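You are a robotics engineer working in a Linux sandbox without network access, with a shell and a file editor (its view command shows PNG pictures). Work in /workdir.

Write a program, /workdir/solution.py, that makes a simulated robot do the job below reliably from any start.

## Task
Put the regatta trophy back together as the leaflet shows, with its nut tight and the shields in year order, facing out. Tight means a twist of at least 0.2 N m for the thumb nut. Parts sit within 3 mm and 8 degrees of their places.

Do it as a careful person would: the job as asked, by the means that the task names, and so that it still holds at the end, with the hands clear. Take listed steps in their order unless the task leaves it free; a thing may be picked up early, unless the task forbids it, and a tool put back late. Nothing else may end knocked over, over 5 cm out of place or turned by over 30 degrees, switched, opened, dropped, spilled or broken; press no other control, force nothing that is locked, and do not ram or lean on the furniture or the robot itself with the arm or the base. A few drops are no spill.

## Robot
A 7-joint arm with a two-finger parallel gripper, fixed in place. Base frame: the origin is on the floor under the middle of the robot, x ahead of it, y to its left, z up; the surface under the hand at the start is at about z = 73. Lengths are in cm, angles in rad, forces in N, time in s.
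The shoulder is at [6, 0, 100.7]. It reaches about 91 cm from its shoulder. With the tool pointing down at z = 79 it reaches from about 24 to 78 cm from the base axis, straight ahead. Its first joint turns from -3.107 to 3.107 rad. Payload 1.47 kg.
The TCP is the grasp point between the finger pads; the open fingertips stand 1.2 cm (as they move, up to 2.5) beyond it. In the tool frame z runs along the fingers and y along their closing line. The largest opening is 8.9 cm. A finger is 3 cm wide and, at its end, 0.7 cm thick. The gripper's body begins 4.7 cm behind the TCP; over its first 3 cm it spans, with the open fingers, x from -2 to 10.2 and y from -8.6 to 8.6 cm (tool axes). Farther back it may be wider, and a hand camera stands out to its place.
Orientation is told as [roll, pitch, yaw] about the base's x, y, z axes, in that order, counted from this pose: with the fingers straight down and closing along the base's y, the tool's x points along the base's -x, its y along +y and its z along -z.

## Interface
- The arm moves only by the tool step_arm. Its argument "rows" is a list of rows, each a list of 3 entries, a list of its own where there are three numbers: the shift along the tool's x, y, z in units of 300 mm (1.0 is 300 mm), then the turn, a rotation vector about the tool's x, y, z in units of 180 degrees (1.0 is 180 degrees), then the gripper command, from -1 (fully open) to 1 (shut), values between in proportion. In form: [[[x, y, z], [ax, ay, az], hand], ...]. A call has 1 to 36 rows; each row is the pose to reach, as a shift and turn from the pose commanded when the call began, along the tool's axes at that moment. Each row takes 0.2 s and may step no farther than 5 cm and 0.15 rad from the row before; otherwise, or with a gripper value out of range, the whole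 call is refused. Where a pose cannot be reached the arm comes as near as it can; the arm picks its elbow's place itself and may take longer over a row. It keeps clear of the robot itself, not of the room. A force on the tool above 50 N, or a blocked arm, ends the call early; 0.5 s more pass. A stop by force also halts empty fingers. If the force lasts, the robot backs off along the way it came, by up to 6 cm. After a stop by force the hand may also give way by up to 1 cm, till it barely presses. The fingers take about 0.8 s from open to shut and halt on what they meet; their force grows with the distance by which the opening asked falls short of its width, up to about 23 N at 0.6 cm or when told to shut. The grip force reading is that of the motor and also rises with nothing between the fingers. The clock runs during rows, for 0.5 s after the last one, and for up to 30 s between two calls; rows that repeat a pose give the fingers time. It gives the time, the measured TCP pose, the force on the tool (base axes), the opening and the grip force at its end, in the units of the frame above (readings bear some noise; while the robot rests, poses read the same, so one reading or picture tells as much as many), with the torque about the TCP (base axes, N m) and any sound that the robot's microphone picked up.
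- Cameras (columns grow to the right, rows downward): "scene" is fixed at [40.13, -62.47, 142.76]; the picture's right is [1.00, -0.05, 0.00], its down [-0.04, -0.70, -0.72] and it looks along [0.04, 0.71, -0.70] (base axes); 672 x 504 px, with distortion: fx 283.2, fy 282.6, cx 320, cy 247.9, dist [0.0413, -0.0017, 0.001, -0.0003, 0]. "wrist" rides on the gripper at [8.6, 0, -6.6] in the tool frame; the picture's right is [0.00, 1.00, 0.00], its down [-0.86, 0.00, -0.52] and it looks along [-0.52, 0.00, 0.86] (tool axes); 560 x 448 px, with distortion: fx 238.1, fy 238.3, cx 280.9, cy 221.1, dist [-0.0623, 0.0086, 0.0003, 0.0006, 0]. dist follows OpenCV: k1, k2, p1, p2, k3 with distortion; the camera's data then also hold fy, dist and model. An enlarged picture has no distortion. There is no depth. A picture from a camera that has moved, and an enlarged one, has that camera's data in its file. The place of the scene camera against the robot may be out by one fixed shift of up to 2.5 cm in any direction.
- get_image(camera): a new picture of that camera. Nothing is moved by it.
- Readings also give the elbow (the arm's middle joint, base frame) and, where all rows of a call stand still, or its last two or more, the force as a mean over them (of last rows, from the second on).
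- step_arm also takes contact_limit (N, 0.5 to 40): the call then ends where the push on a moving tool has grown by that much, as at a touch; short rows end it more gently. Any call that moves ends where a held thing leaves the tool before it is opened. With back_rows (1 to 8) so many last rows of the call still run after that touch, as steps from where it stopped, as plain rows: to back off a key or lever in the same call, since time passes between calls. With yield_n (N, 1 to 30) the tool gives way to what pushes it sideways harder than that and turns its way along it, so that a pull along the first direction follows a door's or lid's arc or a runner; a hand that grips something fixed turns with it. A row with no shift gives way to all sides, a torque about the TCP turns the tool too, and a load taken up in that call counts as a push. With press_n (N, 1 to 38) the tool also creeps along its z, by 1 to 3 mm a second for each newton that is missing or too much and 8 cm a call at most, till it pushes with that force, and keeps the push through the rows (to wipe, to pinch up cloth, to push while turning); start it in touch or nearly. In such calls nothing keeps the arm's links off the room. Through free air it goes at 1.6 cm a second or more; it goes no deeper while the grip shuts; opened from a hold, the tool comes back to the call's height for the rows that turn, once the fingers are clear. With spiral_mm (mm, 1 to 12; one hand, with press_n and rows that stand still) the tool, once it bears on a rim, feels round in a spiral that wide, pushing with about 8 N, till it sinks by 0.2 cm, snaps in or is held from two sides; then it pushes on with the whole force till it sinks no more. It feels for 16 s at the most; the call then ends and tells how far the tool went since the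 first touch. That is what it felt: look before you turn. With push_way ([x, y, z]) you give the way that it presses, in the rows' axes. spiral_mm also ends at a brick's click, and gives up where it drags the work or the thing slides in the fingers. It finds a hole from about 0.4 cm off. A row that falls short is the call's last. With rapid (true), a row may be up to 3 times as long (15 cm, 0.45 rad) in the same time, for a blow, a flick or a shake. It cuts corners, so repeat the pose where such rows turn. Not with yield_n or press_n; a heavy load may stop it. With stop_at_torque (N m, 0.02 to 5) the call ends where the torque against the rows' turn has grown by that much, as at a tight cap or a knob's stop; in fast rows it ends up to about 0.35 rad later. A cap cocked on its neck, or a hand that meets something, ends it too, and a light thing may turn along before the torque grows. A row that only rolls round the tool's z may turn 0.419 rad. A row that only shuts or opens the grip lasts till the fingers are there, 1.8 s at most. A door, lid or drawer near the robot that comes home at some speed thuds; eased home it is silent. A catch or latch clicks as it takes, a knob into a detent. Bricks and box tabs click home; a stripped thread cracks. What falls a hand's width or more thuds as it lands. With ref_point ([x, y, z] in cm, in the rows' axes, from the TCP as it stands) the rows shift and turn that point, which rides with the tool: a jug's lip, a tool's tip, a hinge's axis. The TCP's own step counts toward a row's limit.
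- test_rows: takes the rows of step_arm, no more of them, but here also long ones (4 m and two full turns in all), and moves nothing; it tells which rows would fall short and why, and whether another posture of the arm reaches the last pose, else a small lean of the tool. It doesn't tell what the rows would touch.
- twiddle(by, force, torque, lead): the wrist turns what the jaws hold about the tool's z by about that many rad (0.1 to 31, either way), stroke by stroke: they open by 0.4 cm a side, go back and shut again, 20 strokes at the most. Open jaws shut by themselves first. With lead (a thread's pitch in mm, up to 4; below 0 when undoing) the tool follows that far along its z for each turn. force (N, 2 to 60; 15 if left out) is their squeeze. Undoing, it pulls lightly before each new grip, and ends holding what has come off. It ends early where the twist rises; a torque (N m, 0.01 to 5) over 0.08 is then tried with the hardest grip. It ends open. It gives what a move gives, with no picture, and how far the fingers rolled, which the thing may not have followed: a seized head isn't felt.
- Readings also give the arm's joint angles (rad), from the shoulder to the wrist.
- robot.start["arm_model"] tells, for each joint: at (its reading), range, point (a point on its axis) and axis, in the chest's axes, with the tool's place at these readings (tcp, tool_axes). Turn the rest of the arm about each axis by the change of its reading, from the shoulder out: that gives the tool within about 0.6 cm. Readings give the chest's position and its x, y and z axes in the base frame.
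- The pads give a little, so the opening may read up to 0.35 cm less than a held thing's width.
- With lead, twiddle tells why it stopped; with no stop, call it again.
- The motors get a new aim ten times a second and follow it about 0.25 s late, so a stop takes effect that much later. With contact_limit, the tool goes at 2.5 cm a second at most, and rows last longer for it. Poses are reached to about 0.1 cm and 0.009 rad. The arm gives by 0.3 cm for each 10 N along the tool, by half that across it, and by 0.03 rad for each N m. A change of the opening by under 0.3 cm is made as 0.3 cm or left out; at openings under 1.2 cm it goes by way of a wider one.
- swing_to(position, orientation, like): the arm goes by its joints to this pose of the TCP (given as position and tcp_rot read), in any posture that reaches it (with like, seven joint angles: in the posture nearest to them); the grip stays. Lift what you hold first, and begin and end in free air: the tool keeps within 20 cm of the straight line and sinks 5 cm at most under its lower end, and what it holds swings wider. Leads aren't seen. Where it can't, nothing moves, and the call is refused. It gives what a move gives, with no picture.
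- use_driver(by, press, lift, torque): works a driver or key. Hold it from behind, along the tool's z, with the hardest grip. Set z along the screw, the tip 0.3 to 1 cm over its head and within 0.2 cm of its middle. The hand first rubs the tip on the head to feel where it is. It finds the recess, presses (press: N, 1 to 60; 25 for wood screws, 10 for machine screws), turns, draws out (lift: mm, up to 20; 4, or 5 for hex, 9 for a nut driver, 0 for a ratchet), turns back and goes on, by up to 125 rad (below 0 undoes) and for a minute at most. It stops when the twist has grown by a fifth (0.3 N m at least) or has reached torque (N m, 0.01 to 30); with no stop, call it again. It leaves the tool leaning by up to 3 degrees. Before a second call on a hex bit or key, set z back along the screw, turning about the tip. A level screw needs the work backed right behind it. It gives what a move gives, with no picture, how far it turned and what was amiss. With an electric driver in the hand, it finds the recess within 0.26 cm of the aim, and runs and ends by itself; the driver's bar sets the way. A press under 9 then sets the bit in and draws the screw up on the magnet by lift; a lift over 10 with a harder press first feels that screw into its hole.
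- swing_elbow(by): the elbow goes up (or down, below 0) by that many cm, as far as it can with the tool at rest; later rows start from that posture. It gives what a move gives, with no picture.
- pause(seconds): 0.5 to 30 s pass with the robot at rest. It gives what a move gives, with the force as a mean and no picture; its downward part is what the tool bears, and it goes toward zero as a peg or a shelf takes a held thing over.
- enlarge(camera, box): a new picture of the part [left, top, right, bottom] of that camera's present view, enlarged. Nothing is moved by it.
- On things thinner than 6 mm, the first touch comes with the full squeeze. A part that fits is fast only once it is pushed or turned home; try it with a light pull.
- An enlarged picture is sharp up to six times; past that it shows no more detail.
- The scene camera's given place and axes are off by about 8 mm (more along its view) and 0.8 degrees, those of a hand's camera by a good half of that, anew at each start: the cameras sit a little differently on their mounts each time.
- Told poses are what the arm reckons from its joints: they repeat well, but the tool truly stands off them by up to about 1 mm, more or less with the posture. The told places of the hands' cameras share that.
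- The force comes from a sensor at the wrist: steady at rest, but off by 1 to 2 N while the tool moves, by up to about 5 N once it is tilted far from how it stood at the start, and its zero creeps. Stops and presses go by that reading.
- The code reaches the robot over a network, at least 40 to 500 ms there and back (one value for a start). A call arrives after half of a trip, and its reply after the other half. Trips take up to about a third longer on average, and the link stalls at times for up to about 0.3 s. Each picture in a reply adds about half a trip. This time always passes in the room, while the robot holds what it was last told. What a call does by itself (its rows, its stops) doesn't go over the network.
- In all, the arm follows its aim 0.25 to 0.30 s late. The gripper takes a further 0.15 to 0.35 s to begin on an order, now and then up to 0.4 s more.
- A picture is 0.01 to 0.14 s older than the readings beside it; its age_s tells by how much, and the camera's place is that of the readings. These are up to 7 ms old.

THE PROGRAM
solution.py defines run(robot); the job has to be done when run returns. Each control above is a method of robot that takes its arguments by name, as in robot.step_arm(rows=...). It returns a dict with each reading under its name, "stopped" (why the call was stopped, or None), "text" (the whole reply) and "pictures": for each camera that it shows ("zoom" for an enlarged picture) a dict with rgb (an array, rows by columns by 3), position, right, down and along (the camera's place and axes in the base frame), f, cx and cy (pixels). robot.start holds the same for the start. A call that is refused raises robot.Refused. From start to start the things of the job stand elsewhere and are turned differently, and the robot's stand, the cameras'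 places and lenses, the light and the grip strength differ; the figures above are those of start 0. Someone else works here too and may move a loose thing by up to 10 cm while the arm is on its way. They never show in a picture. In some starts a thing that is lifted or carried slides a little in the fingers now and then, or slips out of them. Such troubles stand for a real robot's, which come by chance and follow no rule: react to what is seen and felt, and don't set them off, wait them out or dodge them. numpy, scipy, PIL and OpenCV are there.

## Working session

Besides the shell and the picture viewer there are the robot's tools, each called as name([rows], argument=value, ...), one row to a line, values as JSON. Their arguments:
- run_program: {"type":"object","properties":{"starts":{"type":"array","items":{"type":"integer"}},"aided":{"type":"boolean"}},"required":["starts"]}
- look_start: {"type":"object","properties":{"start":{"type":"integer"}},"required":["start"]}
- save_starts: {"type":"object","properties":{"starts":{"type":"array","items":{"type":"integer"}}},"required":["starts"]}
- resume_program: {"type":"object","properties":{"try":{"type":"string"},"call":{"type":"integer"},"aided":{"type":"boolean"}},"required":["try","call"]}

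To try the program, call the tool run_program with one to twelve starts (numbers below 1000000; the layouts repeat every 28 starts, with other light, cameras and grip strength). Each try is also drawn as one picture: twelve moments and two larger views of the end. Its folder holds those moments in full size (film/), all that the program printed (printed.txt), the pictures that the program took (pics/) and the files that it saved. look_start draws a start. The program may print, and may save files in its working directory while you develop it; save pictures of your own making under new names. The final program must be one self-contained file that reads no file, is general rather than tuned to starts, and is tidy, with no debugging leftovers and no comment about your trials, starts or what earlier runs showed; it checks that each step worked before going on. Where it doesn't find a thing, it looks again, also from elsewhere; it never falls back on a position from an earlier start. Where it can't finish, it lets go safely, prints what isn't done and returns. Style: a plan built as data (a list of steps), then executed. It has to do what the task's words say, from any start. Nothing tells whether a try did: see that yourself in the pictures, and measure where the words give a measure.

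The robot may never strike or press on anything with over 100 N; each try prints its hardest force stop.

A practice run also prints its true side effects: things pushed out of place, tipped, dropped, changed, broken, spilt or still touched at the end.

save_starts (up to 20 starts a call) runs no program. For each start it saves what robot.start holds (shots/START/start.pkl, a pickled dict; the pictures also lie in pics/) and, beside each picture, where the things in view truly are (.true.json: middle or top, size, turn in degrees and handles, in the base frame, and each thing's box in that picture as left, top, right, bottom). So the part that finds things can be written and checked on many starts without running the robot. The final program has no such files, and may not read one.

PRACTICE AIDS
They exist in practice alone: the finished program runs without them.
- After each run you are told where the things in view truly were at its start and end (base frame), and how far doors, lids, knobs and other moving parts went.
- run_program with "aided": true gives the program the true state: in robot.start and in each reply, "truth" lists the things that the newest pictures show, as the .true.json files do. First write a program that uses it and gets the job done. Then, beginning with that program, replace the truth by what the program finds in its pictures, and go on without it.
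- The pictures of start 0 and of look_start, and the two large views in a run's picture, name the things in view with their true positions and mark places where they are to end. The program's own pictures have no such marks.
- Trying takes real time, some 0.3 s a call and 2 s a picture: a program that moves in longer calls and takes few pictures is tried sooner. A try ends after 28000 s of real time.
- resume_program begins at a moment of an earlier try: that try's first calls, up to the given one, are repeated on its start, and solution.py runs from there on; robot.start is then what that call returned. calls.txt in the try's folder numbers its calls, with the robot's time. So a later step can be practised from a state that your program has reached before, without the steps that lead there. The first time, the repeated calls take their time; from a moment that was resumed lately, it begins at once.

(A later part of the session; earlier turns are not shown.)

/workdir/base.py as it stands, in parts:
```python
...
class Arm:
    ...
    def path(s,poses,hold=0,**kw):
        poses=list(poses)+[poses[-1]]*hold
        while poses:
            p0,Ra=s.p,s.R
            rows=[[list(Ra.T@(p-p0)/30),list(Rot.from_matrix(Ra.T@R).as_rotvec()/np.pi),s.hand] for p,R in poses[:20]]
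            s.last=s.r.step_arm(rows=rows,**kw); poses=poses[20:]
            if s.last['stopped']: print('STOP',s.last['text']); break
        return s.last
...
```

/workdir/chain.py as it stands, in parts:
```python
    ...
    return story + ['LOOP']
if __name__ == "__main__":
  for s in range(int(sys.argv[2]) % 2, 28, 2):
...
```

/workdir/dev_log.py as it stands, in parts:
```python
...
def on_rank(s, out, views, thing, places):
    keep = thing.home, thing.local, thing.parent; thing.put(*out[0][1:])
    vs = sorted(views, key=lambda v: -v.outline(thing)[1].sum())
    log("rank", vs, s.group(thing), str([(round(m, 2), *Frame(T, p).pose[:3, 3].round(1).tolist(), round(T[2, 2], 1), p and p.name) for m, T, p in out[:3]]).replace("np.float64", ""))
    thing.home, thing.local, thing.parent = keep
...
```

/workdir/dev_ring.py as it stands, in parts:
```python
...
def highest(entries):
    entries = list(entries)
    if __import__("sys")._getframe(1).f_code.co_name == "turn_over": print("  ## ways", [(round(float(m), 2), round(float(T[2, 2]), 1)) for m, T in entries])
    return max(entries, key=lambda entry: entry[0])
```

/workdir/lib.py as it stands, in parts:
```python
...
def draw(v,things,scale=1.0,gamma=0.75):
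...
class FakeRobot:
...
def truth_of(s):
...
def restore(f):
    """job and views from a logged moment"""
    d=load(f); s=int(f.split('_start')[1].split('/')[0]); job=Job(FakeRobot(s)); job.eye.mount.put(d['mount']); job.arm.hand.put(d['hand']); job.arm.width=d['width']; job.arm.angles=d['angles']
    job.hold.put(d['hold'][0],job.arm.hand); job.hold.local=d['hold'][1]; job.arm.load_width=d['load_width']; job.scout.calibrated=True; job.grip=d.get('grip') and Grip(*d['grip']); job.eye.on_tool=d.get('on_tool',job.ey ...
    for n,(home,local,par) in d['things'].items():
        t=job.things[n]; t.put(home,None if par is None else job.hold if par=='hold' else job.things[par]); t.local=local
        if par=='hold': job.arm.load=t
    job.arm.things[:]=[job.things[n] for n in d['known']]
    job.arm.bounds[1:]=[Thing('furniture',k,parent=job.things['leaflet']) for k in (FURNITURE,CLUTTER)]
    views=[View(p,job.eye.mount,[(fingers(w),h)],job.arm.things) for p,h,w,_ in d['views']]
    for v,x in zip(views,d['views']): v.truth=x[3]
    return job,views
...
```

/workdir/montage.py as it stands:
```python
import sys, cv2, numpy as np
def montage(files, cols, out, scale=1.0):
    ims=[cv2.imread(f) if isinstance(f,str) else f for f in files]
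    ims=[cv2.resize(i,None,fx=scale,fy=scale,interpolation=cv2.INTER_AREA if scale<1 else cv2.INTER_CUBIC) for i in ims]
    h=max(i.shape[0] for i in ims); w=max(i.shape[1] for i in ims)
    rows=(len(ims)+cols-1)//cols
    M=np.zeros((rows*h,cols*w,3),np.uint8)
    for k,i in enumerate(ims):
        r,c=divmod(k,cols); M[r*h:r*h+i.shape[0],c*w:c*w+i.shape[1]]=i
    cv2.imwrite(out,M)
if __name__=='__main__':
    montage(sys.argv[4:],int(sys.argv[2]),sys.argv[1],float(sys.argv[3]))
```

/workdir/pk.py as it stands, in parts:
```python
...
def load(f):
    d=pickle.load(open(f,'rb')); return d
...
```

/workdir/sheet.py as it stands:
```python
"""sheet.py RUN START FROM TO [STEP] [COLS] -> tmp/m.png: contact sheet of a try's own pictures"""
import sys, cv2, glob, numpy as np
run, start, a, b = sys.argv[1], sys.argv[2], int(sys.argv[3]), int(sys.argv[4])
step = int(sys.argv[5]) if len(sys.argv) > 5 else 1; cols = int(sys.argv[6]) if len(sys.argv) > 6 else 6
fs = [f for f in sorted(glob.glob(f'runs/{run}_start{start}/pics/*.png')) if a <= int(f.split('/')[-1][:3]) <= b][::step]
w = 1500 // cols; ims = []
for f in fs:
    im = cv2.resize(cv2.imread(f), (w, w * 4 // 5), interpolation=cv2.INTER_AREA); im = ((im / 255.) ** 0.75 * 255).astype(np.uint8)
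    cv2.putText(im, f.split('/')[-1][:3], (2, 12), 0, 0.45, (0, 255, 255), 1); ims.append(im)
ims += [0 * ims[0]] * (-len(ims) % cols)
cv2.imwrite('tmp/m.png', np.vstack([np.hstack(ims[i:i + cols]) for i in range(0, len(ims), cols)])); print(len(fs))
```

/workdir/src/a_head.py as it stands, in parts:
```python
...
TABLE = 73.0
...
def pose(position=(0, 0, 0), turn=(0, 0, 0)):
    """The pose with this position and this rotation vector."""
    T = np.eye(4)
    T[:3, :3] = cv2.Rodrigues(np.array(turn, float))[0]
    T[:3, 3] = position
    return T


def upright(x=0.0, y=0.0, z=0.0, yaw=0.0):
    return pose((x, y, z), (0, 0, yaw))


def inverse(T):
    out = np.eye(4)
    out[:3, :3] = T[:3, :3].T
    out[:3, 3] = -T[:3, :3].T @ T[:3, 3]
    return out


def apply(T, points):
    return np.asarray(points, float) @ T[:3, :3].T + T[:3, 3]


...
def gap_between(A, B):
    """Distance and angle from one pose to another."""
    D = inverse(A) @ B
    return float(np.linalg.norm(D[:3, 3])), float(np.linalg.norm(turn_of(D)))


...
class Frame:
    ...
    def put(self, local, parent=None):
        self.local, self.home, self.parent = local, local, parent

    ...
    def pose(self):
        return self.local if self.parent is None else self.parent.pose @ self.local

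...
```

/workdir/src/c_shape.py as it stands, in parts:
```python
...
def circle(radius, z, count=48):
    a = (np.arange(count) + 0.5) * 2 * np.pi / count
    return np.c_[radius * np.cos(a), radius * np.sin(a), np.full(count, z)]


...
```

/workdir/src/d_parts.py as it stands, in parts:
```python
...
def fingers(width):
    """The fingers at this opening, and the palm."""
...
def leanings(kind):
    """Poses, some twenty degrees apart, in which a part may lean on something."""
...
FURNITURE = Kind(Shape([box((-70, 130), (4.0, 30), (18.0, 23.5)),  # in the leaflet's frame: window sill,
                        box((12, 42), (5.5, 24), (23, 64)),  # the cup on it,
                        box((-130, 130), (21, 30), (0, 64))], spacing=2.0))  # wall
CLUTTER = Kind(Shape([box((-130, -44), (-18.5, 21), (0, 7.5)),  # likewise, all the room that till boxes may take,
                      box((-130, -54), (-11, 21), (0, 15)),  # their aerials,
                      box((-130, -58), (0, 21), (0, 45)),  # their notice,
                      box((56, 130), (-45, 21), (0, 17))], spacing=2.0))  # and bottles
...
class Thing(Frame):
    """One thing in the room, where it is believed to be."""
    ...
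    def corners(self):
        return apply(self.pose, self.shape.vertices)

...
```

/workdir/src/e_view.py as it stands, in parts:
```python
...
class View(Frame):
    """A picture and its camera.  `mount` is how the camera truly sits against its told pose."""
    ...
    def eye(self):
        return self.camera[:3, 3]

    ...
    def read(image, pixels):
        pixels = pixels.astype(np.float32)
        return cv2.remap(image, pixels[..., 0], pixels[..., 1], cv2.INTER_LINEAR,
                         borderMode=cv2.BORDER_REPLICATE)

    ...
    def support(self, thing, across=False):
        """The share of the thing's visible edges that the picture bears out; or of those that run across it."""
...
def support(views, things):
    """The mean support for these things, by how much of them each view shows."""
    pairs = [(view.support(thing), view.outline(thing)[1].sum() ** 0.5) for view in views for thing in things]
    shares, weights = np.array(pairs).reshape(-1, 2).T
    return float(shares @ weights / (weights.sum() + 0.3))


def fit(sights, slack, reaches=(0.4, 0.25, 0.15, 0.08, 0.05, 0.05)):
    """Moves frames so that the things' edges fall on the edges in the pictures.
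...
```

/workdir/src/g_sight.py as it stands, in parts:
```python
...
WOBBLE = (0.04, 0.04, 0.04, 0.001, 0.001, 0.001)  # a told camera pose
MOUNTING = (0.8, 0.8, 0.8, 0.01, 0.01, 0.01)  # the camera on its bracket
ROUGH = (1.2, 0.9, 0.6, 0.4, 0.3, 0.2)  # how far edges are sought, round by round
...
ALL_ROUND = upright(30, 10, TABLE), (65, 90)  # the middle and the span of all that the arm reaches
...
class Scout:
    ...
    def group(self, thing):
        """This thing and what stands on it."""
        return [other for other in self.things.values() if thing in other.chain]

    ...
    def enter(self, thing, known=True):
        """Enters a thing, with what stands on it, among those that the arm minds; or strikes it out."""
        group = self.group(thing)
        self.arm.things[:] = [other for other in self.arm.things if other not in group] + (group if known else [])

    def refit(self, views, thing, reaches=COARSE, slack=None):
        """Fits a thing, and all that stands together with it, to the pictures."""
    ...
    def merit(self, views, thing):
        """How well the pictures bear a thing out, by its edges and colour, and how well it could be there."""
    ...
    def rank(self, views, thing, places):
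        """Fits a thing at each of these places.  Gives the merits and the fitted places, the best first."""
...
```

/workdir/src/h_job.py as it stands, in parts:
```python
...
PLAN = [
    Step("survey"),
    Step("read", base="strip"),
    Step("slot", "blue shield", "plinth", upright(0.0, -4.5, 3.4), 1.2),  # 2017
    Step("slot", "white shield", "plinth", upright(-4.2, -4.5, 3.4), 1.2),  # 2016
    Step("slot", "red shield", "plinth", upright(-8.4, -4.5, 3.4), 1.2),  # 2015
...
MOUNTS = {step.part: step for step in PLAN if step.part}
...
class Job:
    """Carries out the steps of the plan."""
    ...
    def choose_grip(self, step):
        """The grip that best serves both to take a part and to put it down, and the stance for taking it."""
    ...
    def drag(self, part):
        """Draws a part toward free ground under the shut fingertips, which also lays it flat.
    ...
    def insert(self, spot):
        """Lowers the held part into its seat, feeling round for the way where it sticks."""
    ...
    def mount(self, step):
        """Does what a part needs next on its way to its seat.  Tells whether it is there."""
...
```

View /workdir/tmp/m247.png

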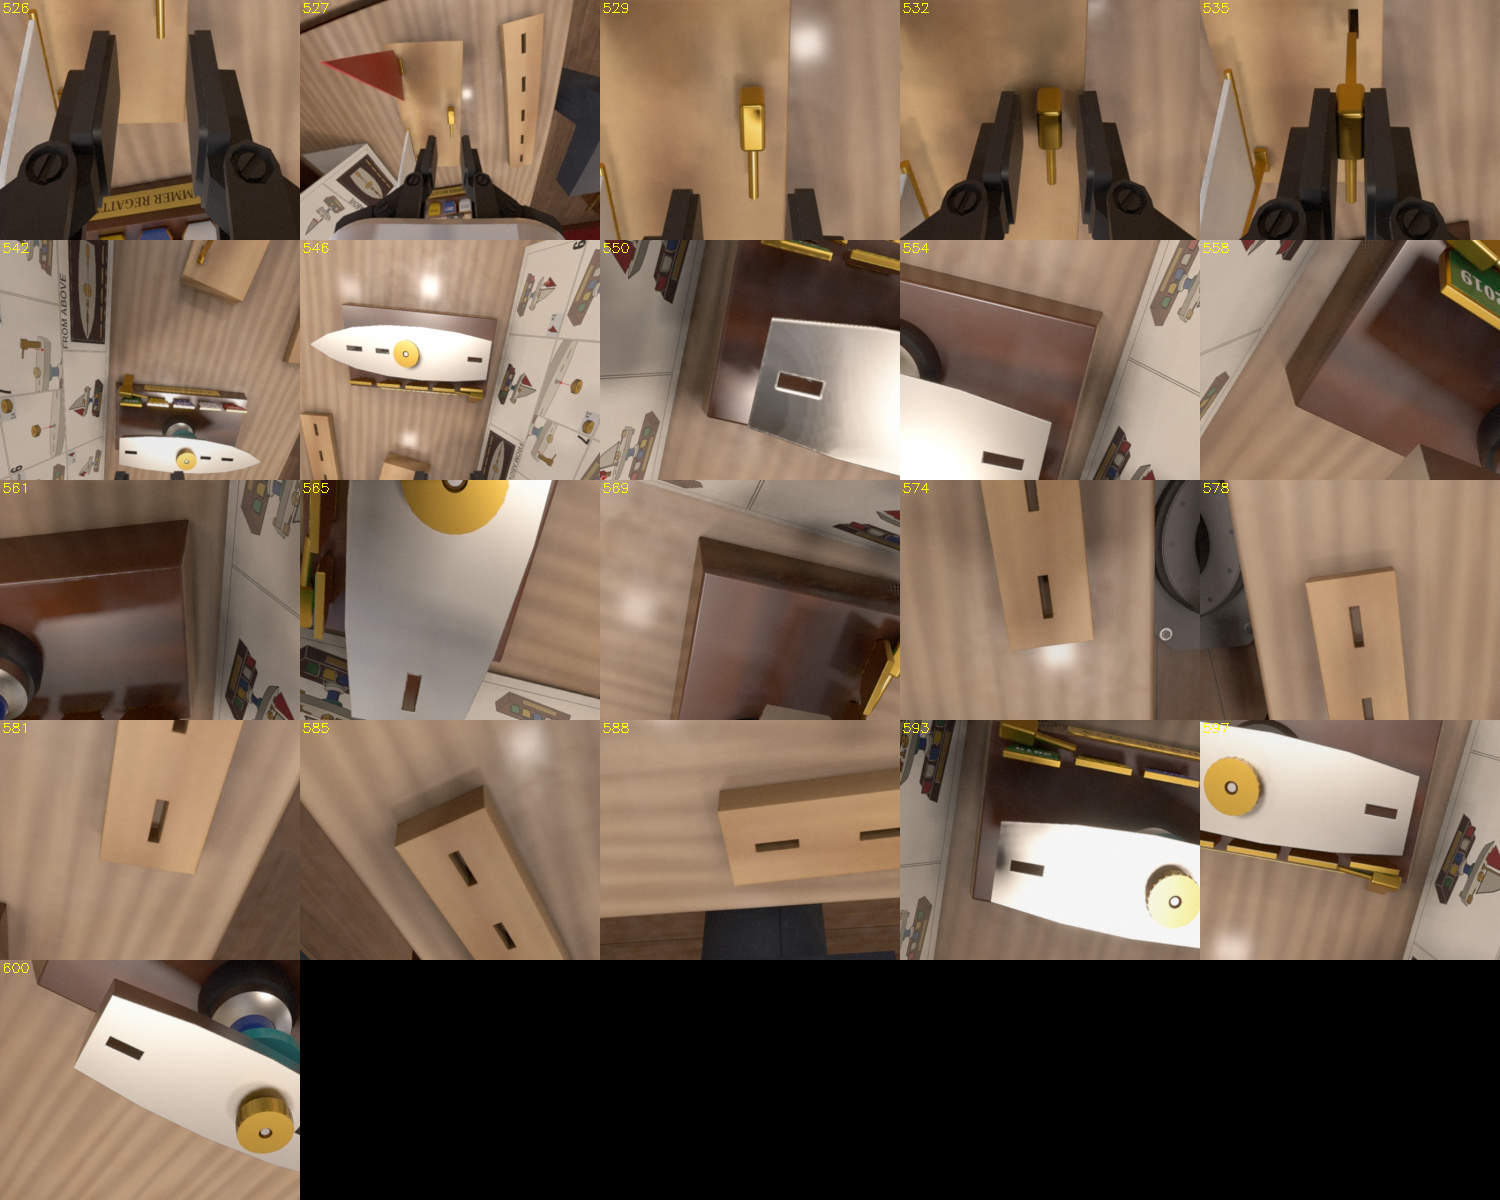

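View /workdir/tmp/m242.png

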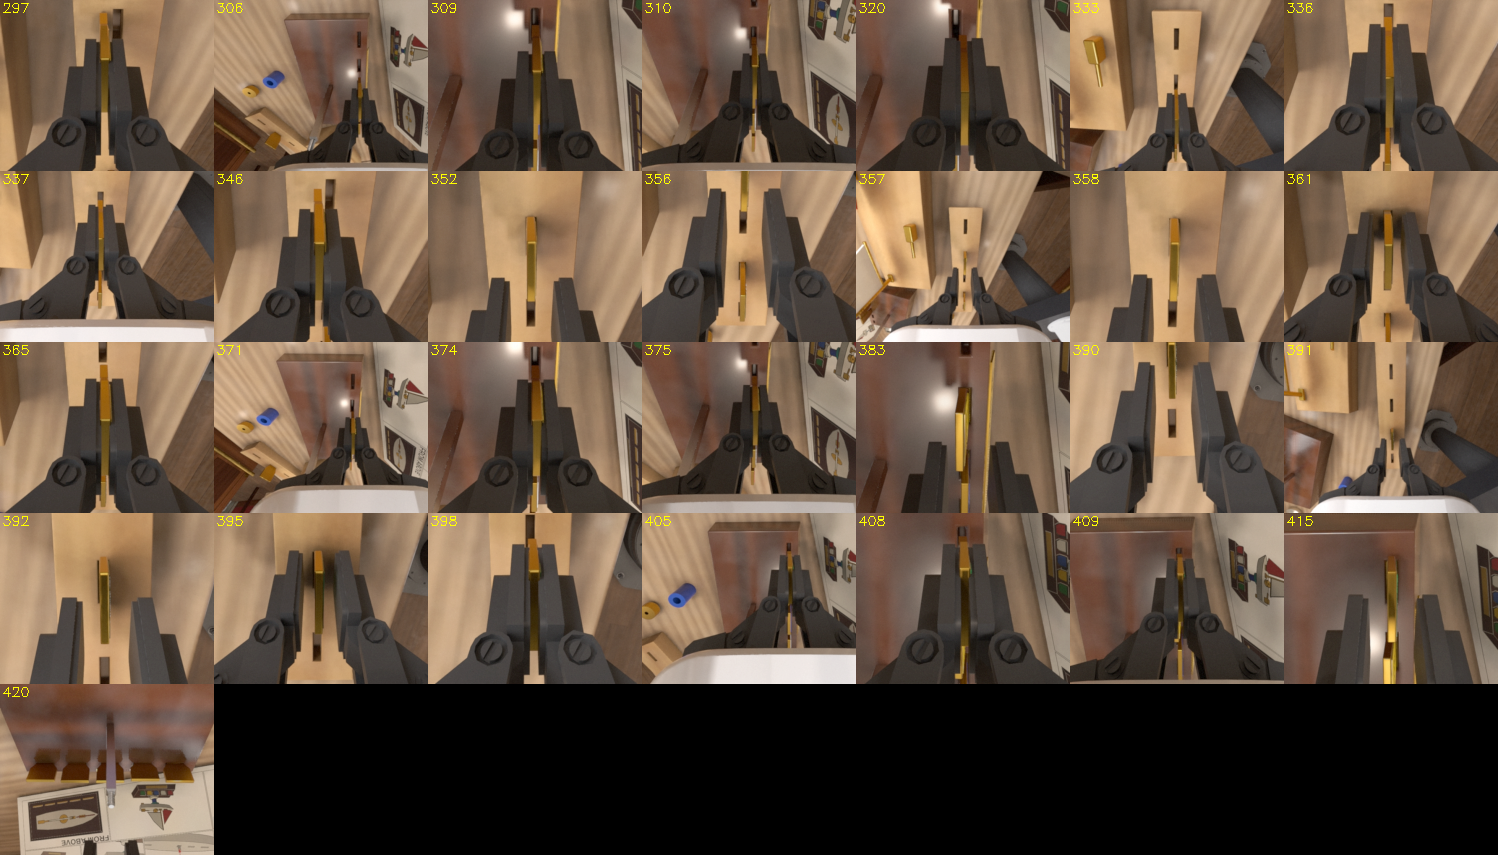

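```bash
cd /workdir; python - <<'EOF'
import cv2,numpy as np,glob
def g(s,n):
    im=cv2.imread(glob.glob(f'runs/038_start{s}/pics/{n:03d}_*.png')[0]); im=((im/255.)**0.7*255).astype(np.uint8); cv2.putText(im,f'{s} {n}',(2,14),0,0.5,(0,255,255),1); return cv2.resize(im,(500,400))
fs=[int(f.split('/')[-1][:3]) for f in sorted(glob.glob('runs/038_start242/pics/*.png'))]; nx=[n for n in fs if n>420][:3]; print(nx)
cv2.imwrite('tmp/m.png',np.vstack([np.hstack([g(242,n) for n in nx]),np.hstack([g(247,n) for n in (542,593,597)])]))
EOF
python sheet.py 038 247 600 790 1 8; cp tmp/m.png tmp/m247.png; python - <<'EOF'
import cv2,numpy as np,glob
def g(s,n):
    im=cv2.imread(glob.glob(f'/workdir/runs/038_start{s}/pics/{n:03d}_*.png')[0]); im=((im/255.)**0.7*255).astype(np.uint8); cv2.putText(im,f'{s} {n}',(2,14),0,0.5,(0,255,255),1); return cv2.resize(im,(500,400))
fs=[int(f.split('/')[-1][:3]) for f in sorted(glob.glob('/workdir/runs/038_start242/pics/*.png'))]; nx=[n for n in fs if n>420][:3]
cv2.imwrite('/workdir/tmp/m.png',np.vstack([np.hstack([g(242,n) for n in nx]),np.hstack([g(247,n) for n in (542,593,597)])]))
EOF
```

```text
[426, 431, 436]
41
```

View /workdir/tmp/m.png

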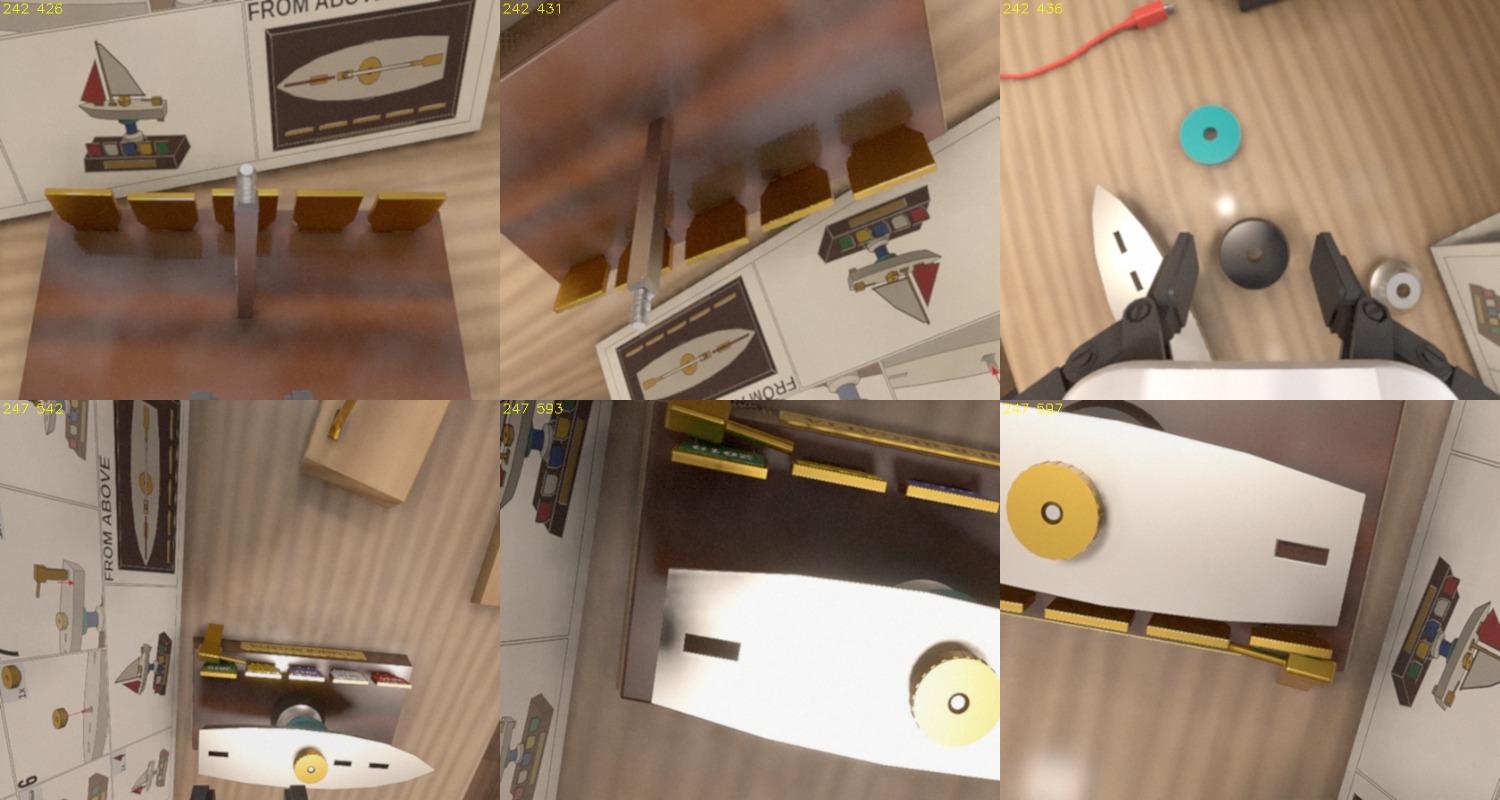

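View /workdir/tmp/m247.png

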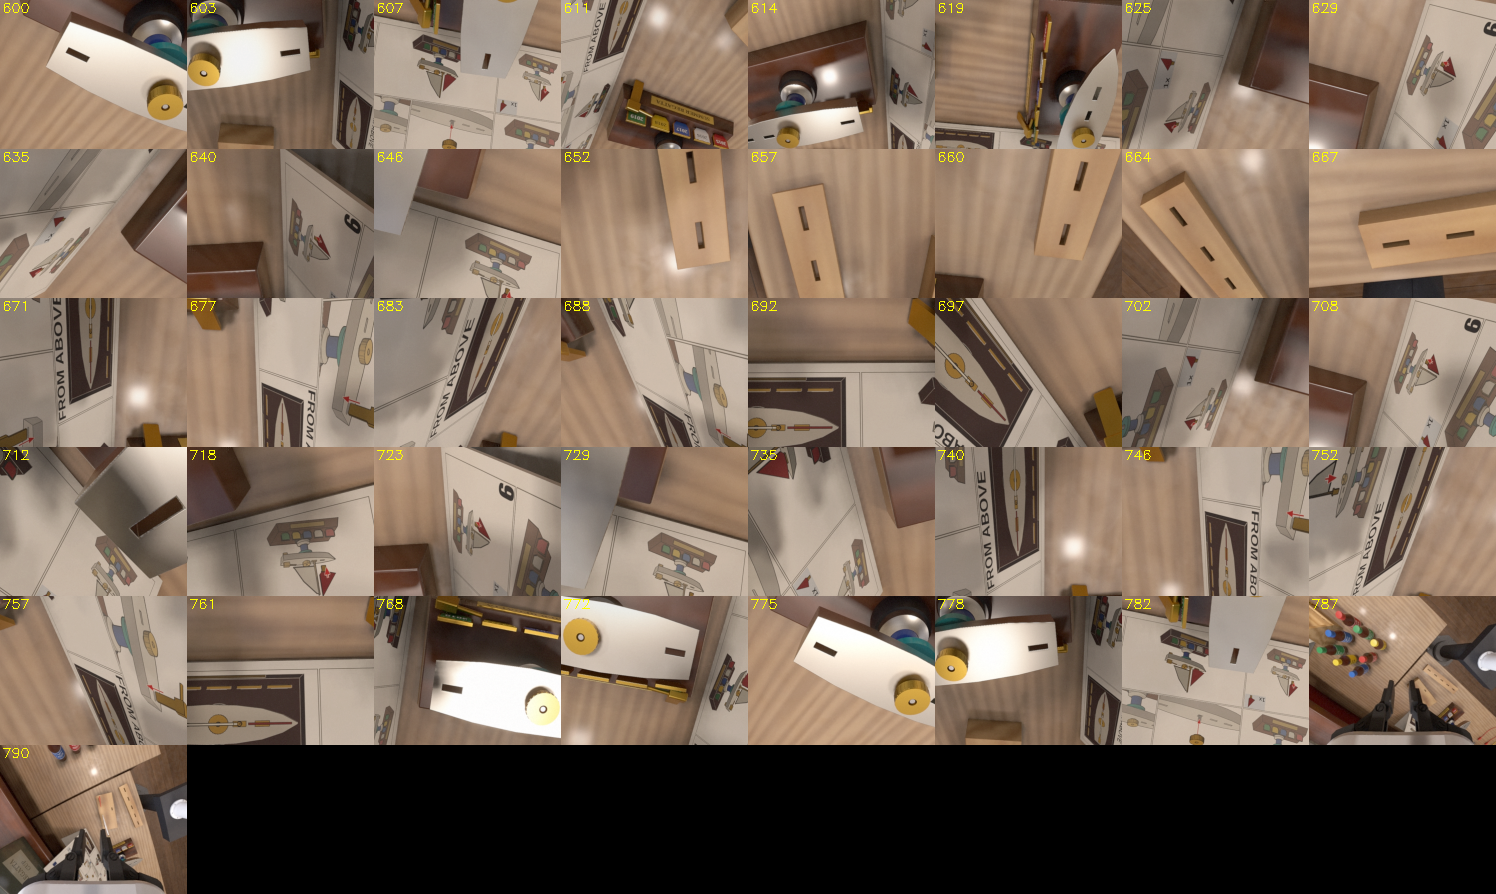

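```bash
cd /workdir; python - <<'EOF'
import cv2,numpy as np,glob,json
def crop(f,pt,half,size=300):
    c=json.load(open(f.replace('.png','.json'))); c=c.get('camera',c); P=np.array(c['position']); R=np.array([c['right'],c['down'],c['along']]); q=R@(pt-P)
    if q[2]<4: return None
    px=q[:2]/q[2]*c['f']+(c['cx'],c['cy']); s=c['f']/q[2]*half
    if px.min()<s*0.6 or (px+s*0.6>(560,448)).any(): return None
    im=cv2.imread(f); M=np.array([[size/2/s,0,size/2-px[0]*size/2/s],[0,size/2/s,size/2-px[1]*size/2/s]]); t=cv2.warpAffine(im,M,(size,size),flags=cv2.INTER_CUBIC)
    t=(np.clip(t/np.percentile(t,99),0,1)**0.7*255).astype(np.uint8); cv2.putText(t,f.split('start')[1][:3]+' '+f.split('/')[-1][:3],(2,12),0,0.45,(0,255,255),1); return s,P,t
tiles=[]
for s,pt in ((242,(52.7,46.2,87.2)),(248,(32.8,48.4,87.2))):
    fs=sorted(glob.glob(f'runs/038_start{s}/pics/*.png'))[-26:]
    cs=[c for c in (crop(f,np.array(pt),2.6) for f in fs) if c]; cs.sort(key=lambda c:-c[0]); tiles+=[c[2] for c in cs[:5]]
a=np.radians(122); ey=np.array([-np.sin(a),np.cos(a),0]); mid=np.array([53.3,46.6,78])-4.5*ey
fs=[f for f in sorted(glob.glob('runs/038_start242/pics/*.png')) if int(f.split('/')[-1][:3])>415]
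cs=[c for c in (crop(f,mid,11) for f in fs) if c]; cs.sort(key=lambda c:(c[1]-mid)@ey/np.linalg.norm(c[1]-mid)); print([round(float((c[1]-mid)@-ey/np.linalg.norm(c[1]-mid)),2) for c in cs[:10]]); tiles+=[c[2] for c in cs[:10]]
tiles+=[0*tiles[0]]*(-len(tiles)%5)
cv2.imwrite('tmp/m.png',np.vstack([np.hstack(tiles[i:i+5]) for i in range(0,len(tiles),5)]))
EOF
```

```text
[-0.03, -0.07, -0.07, -0.08, -0.08, -0.14, -0.15, -0.15, -0.16, -0.16]
```

View /workdir/tmp/m.png

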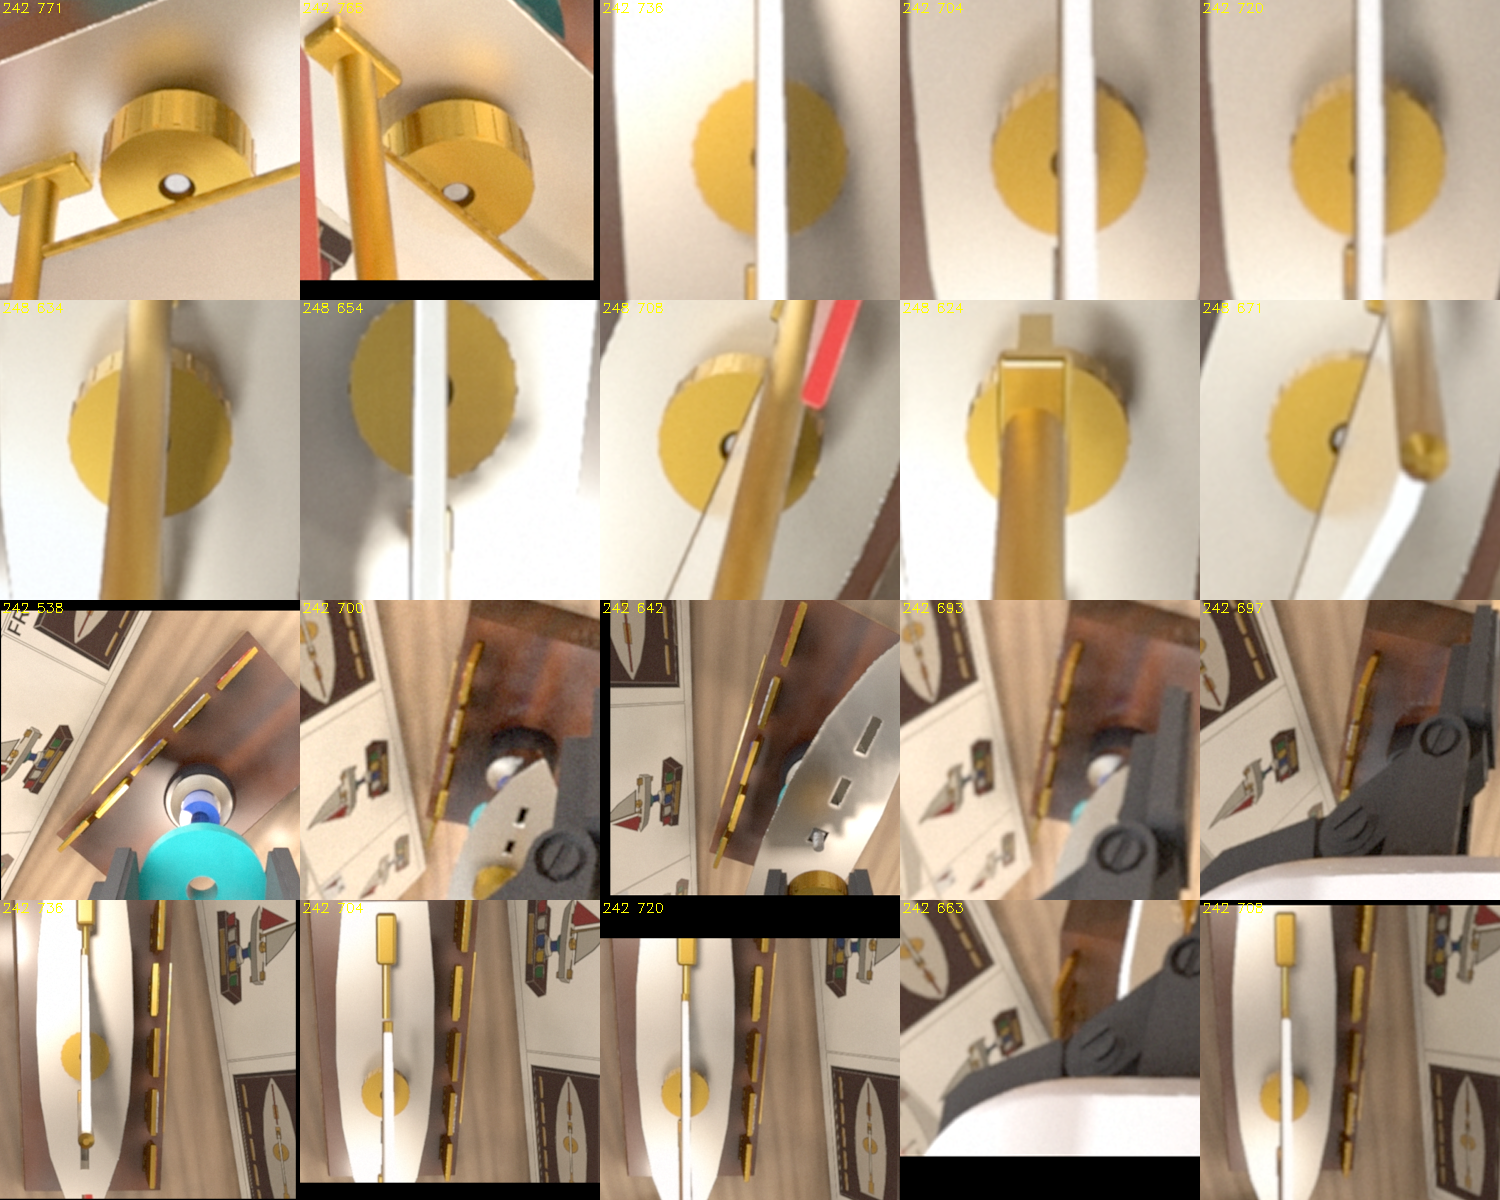

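```bash
cd /workdir; cat runs/038_start247/pics/542_zoom.json | head -c 900; echo; cat > s247.py <<'EOF'
from lib import *
D='/workdir/runs/038_start247/pics/'
def picture(n):
    f=glob.glob(D+f'{n:03d}_*.png')[-1]; c=json.load(open(f[:-3]+'json')); c=dict(c.get('camera',c)); c['rgb']=cv2.imread(f)[...,::-1]; return c
def setup():
    job=Job(FakeRobot(247)); th=job.things; s=job.scout; s.calibrated=True; mount=job.eye.mount
    def view(n,w=2.4):
        v=View(picture(n),mount,things=job.arm.things); v.hand=[(fingers(w),v.local@inverse(job.eye.on_tool))]; return v
    if os.path.exists('tmp/s247.pkl'):
        d=load('tmp/s247.pkl'); mount.put(d['mount'])
        for n in ('plinth','leaflet','block','strip'): th[n].put(d[n])
    else:
        tr,_=truth_of(247)
        th['plinth'].put(upright(52.6,12.4,TABLE,np.radians(3))); vs=[view(n,8.9) for n in (36,39,43,48,53,57,61)]
        for v in vs:
            tries=[]
            for x,y,_ in [(0,0,0),*circle(1.3,0,8)]:
                v.local=pose((x,y,0))@v.home; fit([(v,th['plinth'])],{v:(1,1,1,.02,.02,.02)},ROUGH+(0.1,)); tries.append((v.support(th['plinth']),v.local))
            v.local=highest(tries)[1]
        for k in range(3): fit([(v,th['plinth']) for v in vs],{mount:MOUNTING,th['plinth']:(3,3,.03,.001,.001,.1)}|dict.fromkeys(vs,WOBBLE),(0.1,0.1,0.05))
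        print([round(v.support(th['plinth']),2) for v in vs],mount.local[:3,3],th['plinth'].pose[:3,3])
        sw=[view(n,8.9) for n in (7,11,14,18,22,25,29)]; job.arm.things[:]=[th['plinth']]
        for n in ('leaflet','block','strip'):
            r=s.rank(sw,th[n],s.places(sw,th[n],*ALL_ROUND,[np.eye(4)])); th[n].put(r[0][1]); print(n,r[0][0],th[n].pose[:3,3])
        pickle.dump(dict(mount=mount.local,**{n:th[n].local for n in ('plinth','leaflet','block','strip')}),open('tmp/s247.pkl','wb'))
    for st in PLAN:
        if st.part and st.base=='plinth': th[st.part].put(st.seat,th['plinth'])
    job.tight=True; job.arm.things[:]=[t for t in th.values() if t.name!='rudder']
    job.arm.bounds[1:]=[Thing('furniture',k,parent=th['leaflet']) for k in (FURNITURE,CLUTTER)]
    return job,view
if __name__=='__main__':
    job,view=setup(); th=job.things; r=th['rudder']; vs=[view(n) for n in (542,546,607,611,614,619)]
    print([round(support(vs,[t]),2) for t in job.arm.things])
    close=[view(n) for n in (542,546,611,619,593,597,558,565,569)]
    P=th['plinth'].pose
    places=[(P@upright(x,y,3.9)@pose(turn=(lean,0,0))@pose(turn=(0,tip,0)),None) for x in (9,10,11) for y in (-6,-5.5) for lean in (-0.2,-0.4) for tip in (-0.2,0,0.2)]
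    for x,_ in places: pass
    rk=job.scout.rank(close,r,places); r.put(rk[0][1]); job.scout.refit(close,r); print(rk[0][0],job.scout.merit(close,r),inverse(P)@r.pose, r.corners[:,2].min())
    pickle.dump(r.pose,open('tmp/r247.pkl','wb'))
    ims=[cv2.resize(draw(v,[r]),(500,400)) for v in close[:6]]; cv2.imwrite('tmp/m.png',np.vstack([np.hstack(ims[:3]),np.hstack(ims[3:])]))
EOF
time python s247.py
```

```text
{"position": [59.33, -0.59, 112.22], "right": [-0.9904, -0.1382, 0.002], "down": [-0.124, 0.8944, 0.4298], "along": [-0.0612, 0.4255, -0.9029], "f": 401.5, "cx": 285.1, "cy": 376.0, "age_s": 0.04}
[0.74, 0.74, 0.81, 0.74, 0.84, 0.77, 0.7] [ 0.204 -0.177 -0.517] [52.655 12.383 73.026]
leaflet 0.8343308846001313 [75.717  7.247 73.   ]
block 0.7666902269051737 [ 49.64  -18.461  73.   ]
strip 0.7612180193338919 [ 35.213 -14.631  73.   ]
[0.6, 0.57, 0.75, 0.4, 0.72, 0.52, 0.47, 0.59, 0.79, 0.65, 0.73, 0.76, 0.74, 0.59, 0.55, 0.69, 0.0]
0.7280321564982274 0.7339030046055603 [[ 0.997  0.064  0.048  9.406]
 [-0.078  0.895  0.439 -5.859]
 [-0.015 -0.442  0.897  3.789]
 [ 0.     0.     0.     1.   ]] 73.15766590712218
real	0m30.866s
user	0m30.931s
sys	0m0.877s
```

View /workdir/tmp/m.png

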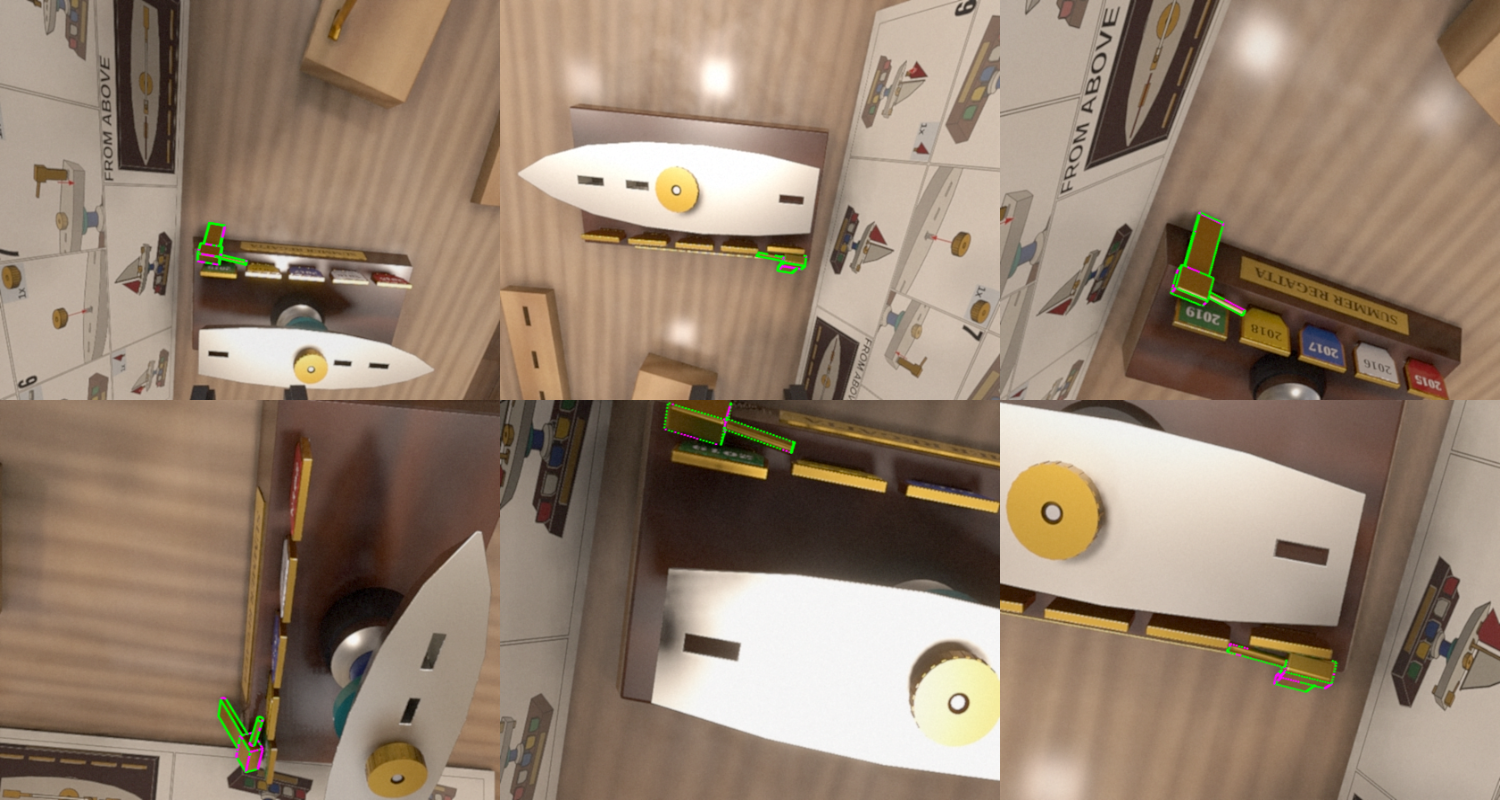

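```bash
cd /workdir; cat > t69.py <<'EOF'
from s247 import *
job,view=setup(); th=job.things; r=th['rudder']; true=load('tmp/r247.pkl'); r.put(true); job.scout.enter(r); job.origin=true
t=time.time(); g,st=job.choose_grip(MOUNTS['rudder']); print('grip',g and (g.width,g.cost),st and st.tool,round(time.time()-t))
job.arm.set_jaws=lambda w:None; job.arm.travel=lambda s:(print('drag from',s.tool),job.arm.hand.put(s.tool)); job.arm.move=lambda T,*a,**k:print('  move',T[:3,3]); job.arm.rise=lambda *a:None
t=time.time(); print('drag',job.drag(r),round(time.time()-t))
job.scout.enter(r,False)
vs=[view(n) for n in (542,546,607,611,614,619)]; s=job.scout; P=th['plinth']
def report(name,places):
    gaps=[gap_between(T,true) for T,_ in places]; k=int(np.argmin([a+3*b for a,b in gaps])); print(name,len(places),'nearest',k,np.round(gaps[k],2))
    t=time.time(); rk=s.rank(vs,r,places); s.enter(r,False)
    print('  ',round(time.time()-t),[(round(m,2),*np.round(gap_between(T,true),1).tolist()) for m,T,_ in rk[:6]])
t=time.time(); pl=s.places(vs,r,P.pose,(16,10.5),leanings(r.kind),P); print(time.time()-t); report('unmasked',pl)
EOF
python t69.py 2>&1 | sed 's/np.float64//g'
```

```text
grip ((4.7), 1.0) [[ 0.112 -0.994 -0.009 61.426]
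 [-0.991 -0.112  0.079  6.299]
 [-0.08   0.    -0.997 79.712]
 [ 0.     0.     0.     1.   ]] 1
drag False 7
22.26010036468506
unmasked 156 nearest 46 [1.51 0.49]
   9 [(0.35, 24.5, 2.5), (0.32, 25.2, 2.2), (0.32, 13.3, 2.2), (0.31, 23.4, 3.0), (0.31, 22.0, 3.0), (0.3, 14.2, 2.2)]
```

```bash
cd /workdir; cat src/c_shape.py; grep -c "nowhere to be seen" runs/0[23]*_start*/printed.txt | grep -v ":0"; grep -h "nowhere to be seen" runs/0[23]*_start*/printed.txt | sort | uniq -c
```

```text
# ---------------------------------------------------------------- shapes

def box(x, y, z):
    """Corners of a box; each argument is a range, or half of a width about zero."""
    x, y, z = [r if np.ndim(r) else (-r, r) for r in (x, y, z)]
    return np.array([(a, b, c) for a in x for b in y for c in z], float)


def circle(radius, z, count=48):
    a = (np.arange(count) + 0.5) * 2 * np.pi / count
    return np.c_[radius * np.cos(a), radius * np.sin(a), np.full(count, z)]


def turned(*profile, count=48):
    """A solid of revolution about z through these (radius, height) pairs."""
    return np.vstack([circle(radius, z, count) for radius, z in profile])


def plate(outline, half_thickness):
    """A plate in the x-z plane."""
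    return np.array([(x, y, z) for x, z in outline for y in (-half_thickness, half_thickness)], float)


def oblong(x, y, half_x, half_y, z):
    return np.array([(x + a * half_x, y + b * half_y, z) for a, b in ((-1, -1), (1, -1), (1, 1), (-1, 1))])


class Shape:
    """Convex solids and closed lines drawn on them, with points along all their edges."""

    def __init__(self, solids, marks=(), spacing=0.25):
        self.corners = [np.array(points, float) for points in solids]
        self.planes, edges = [], []
        for points in self.corners:
            hull = ConvexHull(points)
            self.planes.append(np.unique(hull.equations.round(5), axis=0))
            normals = hull.equations[:, :3]
            for i, (face, beside) in enumerate(zip(hull.simplices, hull.neighbors)):
                for k, j in enumerate(beside):
                    bend = normals[i] @ normals[j]
                    if j > i and bend < 0.9998:
                        a, b = points[np.delete(face, k)]
                        edges.append((a, b, normals[i], normals[j], bend < 0.88))
        for loop, normal in marks:
            edges += [(a, b, normal, normal, True) for a, b in zip(loop, np.roll(loop, -1, axis=0))]
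        rows = []
        for a, b, first, second, sharp in edges:
            length = np.linalg.norm(b - a)
            count = max(1, round(length / spacing))
            rows += [np.r_[a + (b - a) * (k + 0.5) / count, (b - a) / length, first, second, sharp,
                           length / count] for k in range(count)]
        rows = np.array(rows)
        self.points, self.along, self.first, self.second = np.split(rows[:, :12], 4, axis=1)
        self.sharp, self.lengths = rows[:, 12] > 0, rows[:, 13]
        self.vertices = np.vstack(self.corners)
        self.middle = (self.vertices.min(0) + self.vertices.max(0)) / 2
        self.radius = np.linalg.norm(self.vertices - self.middle, axis=1).max()

    def hides(self, points, eye, margin=-0.02):
        """Which of these points lie behind the shape as seen from the eye (shape's frame)."""
        hidden = np.zeros(len(points), bool)
        aside = np.linalg.norm(np.cross(unit(points - eye), self.middle - eye), axis=1)
        near = np.flatnonzero(aside < self.radius + margin)
        for planes in self.planes if len(near) else ():
            start = points[near] @ planes[:, :3].T + planes[:, 3] - margin
            rate = (eye - points[near]) @ planes[:, :3].T
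            rate[np.abs(rate) < 1e-9] = 1e-9
            enter = np.where(rate < 0, -start / rate, 0.0).max(axis=1)
            leave = np.where(rate > 0, -start / rate, 1.0).min(axis=1)
            hidden[near] |= np.maximum(enter, 0.0) < np.minimum(leave, 1.0)
        return hidden

    def seen_from(self, eye):
        """Indices of the edge points that show from the eye (shape's frame)."""
        sight = unit(eye - self.points)
        a, b = (sight * self.first).sum(1), (sight * self.second).sum(1)
        index = np.flatnonzero(np.where(self.sharp, np.maximum(a, b) > 0.02, a * b < 0))
        return index[~self.hides(self.points[index], eye)]

    def distance(self, points, most):
        """About how near these points (shape's frame) come to the shape, if nearer than `most`."""
        for corners, planes in zip(self.corners, self.planes):
            near = points[((points > corners.min(0) - most) & (points < corners.max(0) + most)).all(1)]
            if len(near):
                most = min(most, (near @ planes[:, :3].T + planes[:, 3]).max(axis=1).min())
        return float(most)


def underside(shape, T):
    """The height of the lowest point of a shape at this pose."""
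    return float(apply(T, shape.vertices)[:, 2].min())


def resting(shape, up):
    """The pose of a shape on level ground with this direction of its own up, and its middle over the origin."""
    T = pose()
    T[:3, :3] = Rotation.align_vectors([UP], [up])[0].as_matrix()
    return pose((*-apply(T, shape.middle)[:2], -underside(shape, T))) @ T


def distance_between(first, A, second, B, most):
    """About how near two shapes at these poses come to each other, if nearer than `most`."""
    D = inverse(A) @ B
    if np.linalg.norm(apply(D, second.middle) - first.middle) > first.radius + second.radius + most:
        return most
    most = first.distance(apply(D, second.points), most)
    return second.distance(apply(inverse(D), first.points), most)


runs/023_start19/printed.txt:1
runs/024_start201/printed.txt:1
runs/028_start8/printed.txt:1
runs/029_start10/printed.txt:1
runs/029_start18/printed.txt:1
runs/029_start3/printed.txt:1
runs/029_start7/printed.txt:1
runs/033_start1/printed.txt:1
runs/033_start13/printed.txt:2
runs/033_start21/printed.txt:1
runs/034_start8/printed.txt:1
runs/036_start18/printed.txt:1
runs/037_start3/printed.txt:1
runs/037_start9/printed.txt:2
runs/038_start247/printed.txt:1
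      2   ## GAVE UP the bell foot is nowhere to be seen
      1   ## GAVE UP the block is nowhere to be seen
      1   ## GAVE UP the blue shield is nowhere to be seen
      2   ## GAVE UP the jib is nowhere to be seen
      5   ## GAVE UP the mainsail is nowhere to be seen
      2   ## GAVE UP the plinth is nowhere to be seen
      1   ## GAVE UP the red shield is nowhere to be seen
      1   ## GAVE UP the thumb nut is nowhere to be seen
      2 Stopping: the rudder is nowhere to be seen.
```

```bash
cd /workdir; cat > t70.py <<'EOF'
from lib import *
import re
for f in sorted(glob.glob('runs/0[23]*_start*/printed.txt')):
    L=open(f).read().split('\n')
    for i,l in enumerate(L):
        m=re.search(r'the (.*) is nowhere to be seen',l)
        if not m: continue
        name=m.group(1); ranks=[]
        for k in range(i-1,0,-1):
            if 'trying again' in L[k]: break
            mm=re.match(r'\s+(\d+)_rank_',L[k])
            if mm: ranks.insert(0,int(mm.group(1)))
        d=os.path.dirname(f); tr=None
        for n in ranks:
            p=load(glob.glob(f'{d}/{n:03d}_*.pkl')[0])
            for v in p['views']:
                c=[x for x in v[3] or [] if name.split()[-1] in x['name'] and (name.split()[-1]!='shield' or x['name']=='year shield' and x.get('tilt',0)>8) and x['name']!='sail block' or name=='block' and x['name']=='sail block']
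                if c: tr=c
        near=None
        if tr and ranks:
            near={n:np.round(apply(inverse(p['things'][n][1]),tr[0]['centre']),1).tolist() for n in ('plinth','block','strip')}
        print(d,name,ranks[:1],ranks[-1:],[(x['centre'],x.get('tilt')) for x in tr or []],near)
EOF
python t70.py
```

```text
runs/023_start19 blue shield [42] [62] [([34.6, 31.3, 76.1], 11), ([36.3, 29.7, 76.6], 74), ([38.5, 27.0, 76.0], 9)] {'plinth': [8.8, -9.7, 3.0], 'block': [-14.2, -23.0, 3.1], 'strip': [12.0, -1.1, 3.1]}Traceback (most recent call last):
  File "/workdir/t70.py", line 15, in <module>
    p=load(glob.glob(f'{d}/{n:03d}_*.pkl')[0])
           ~~~~~~~~~~~~~~~~~~~~~~~~~~~~~~~^^^
IndexError: list index out of range
```

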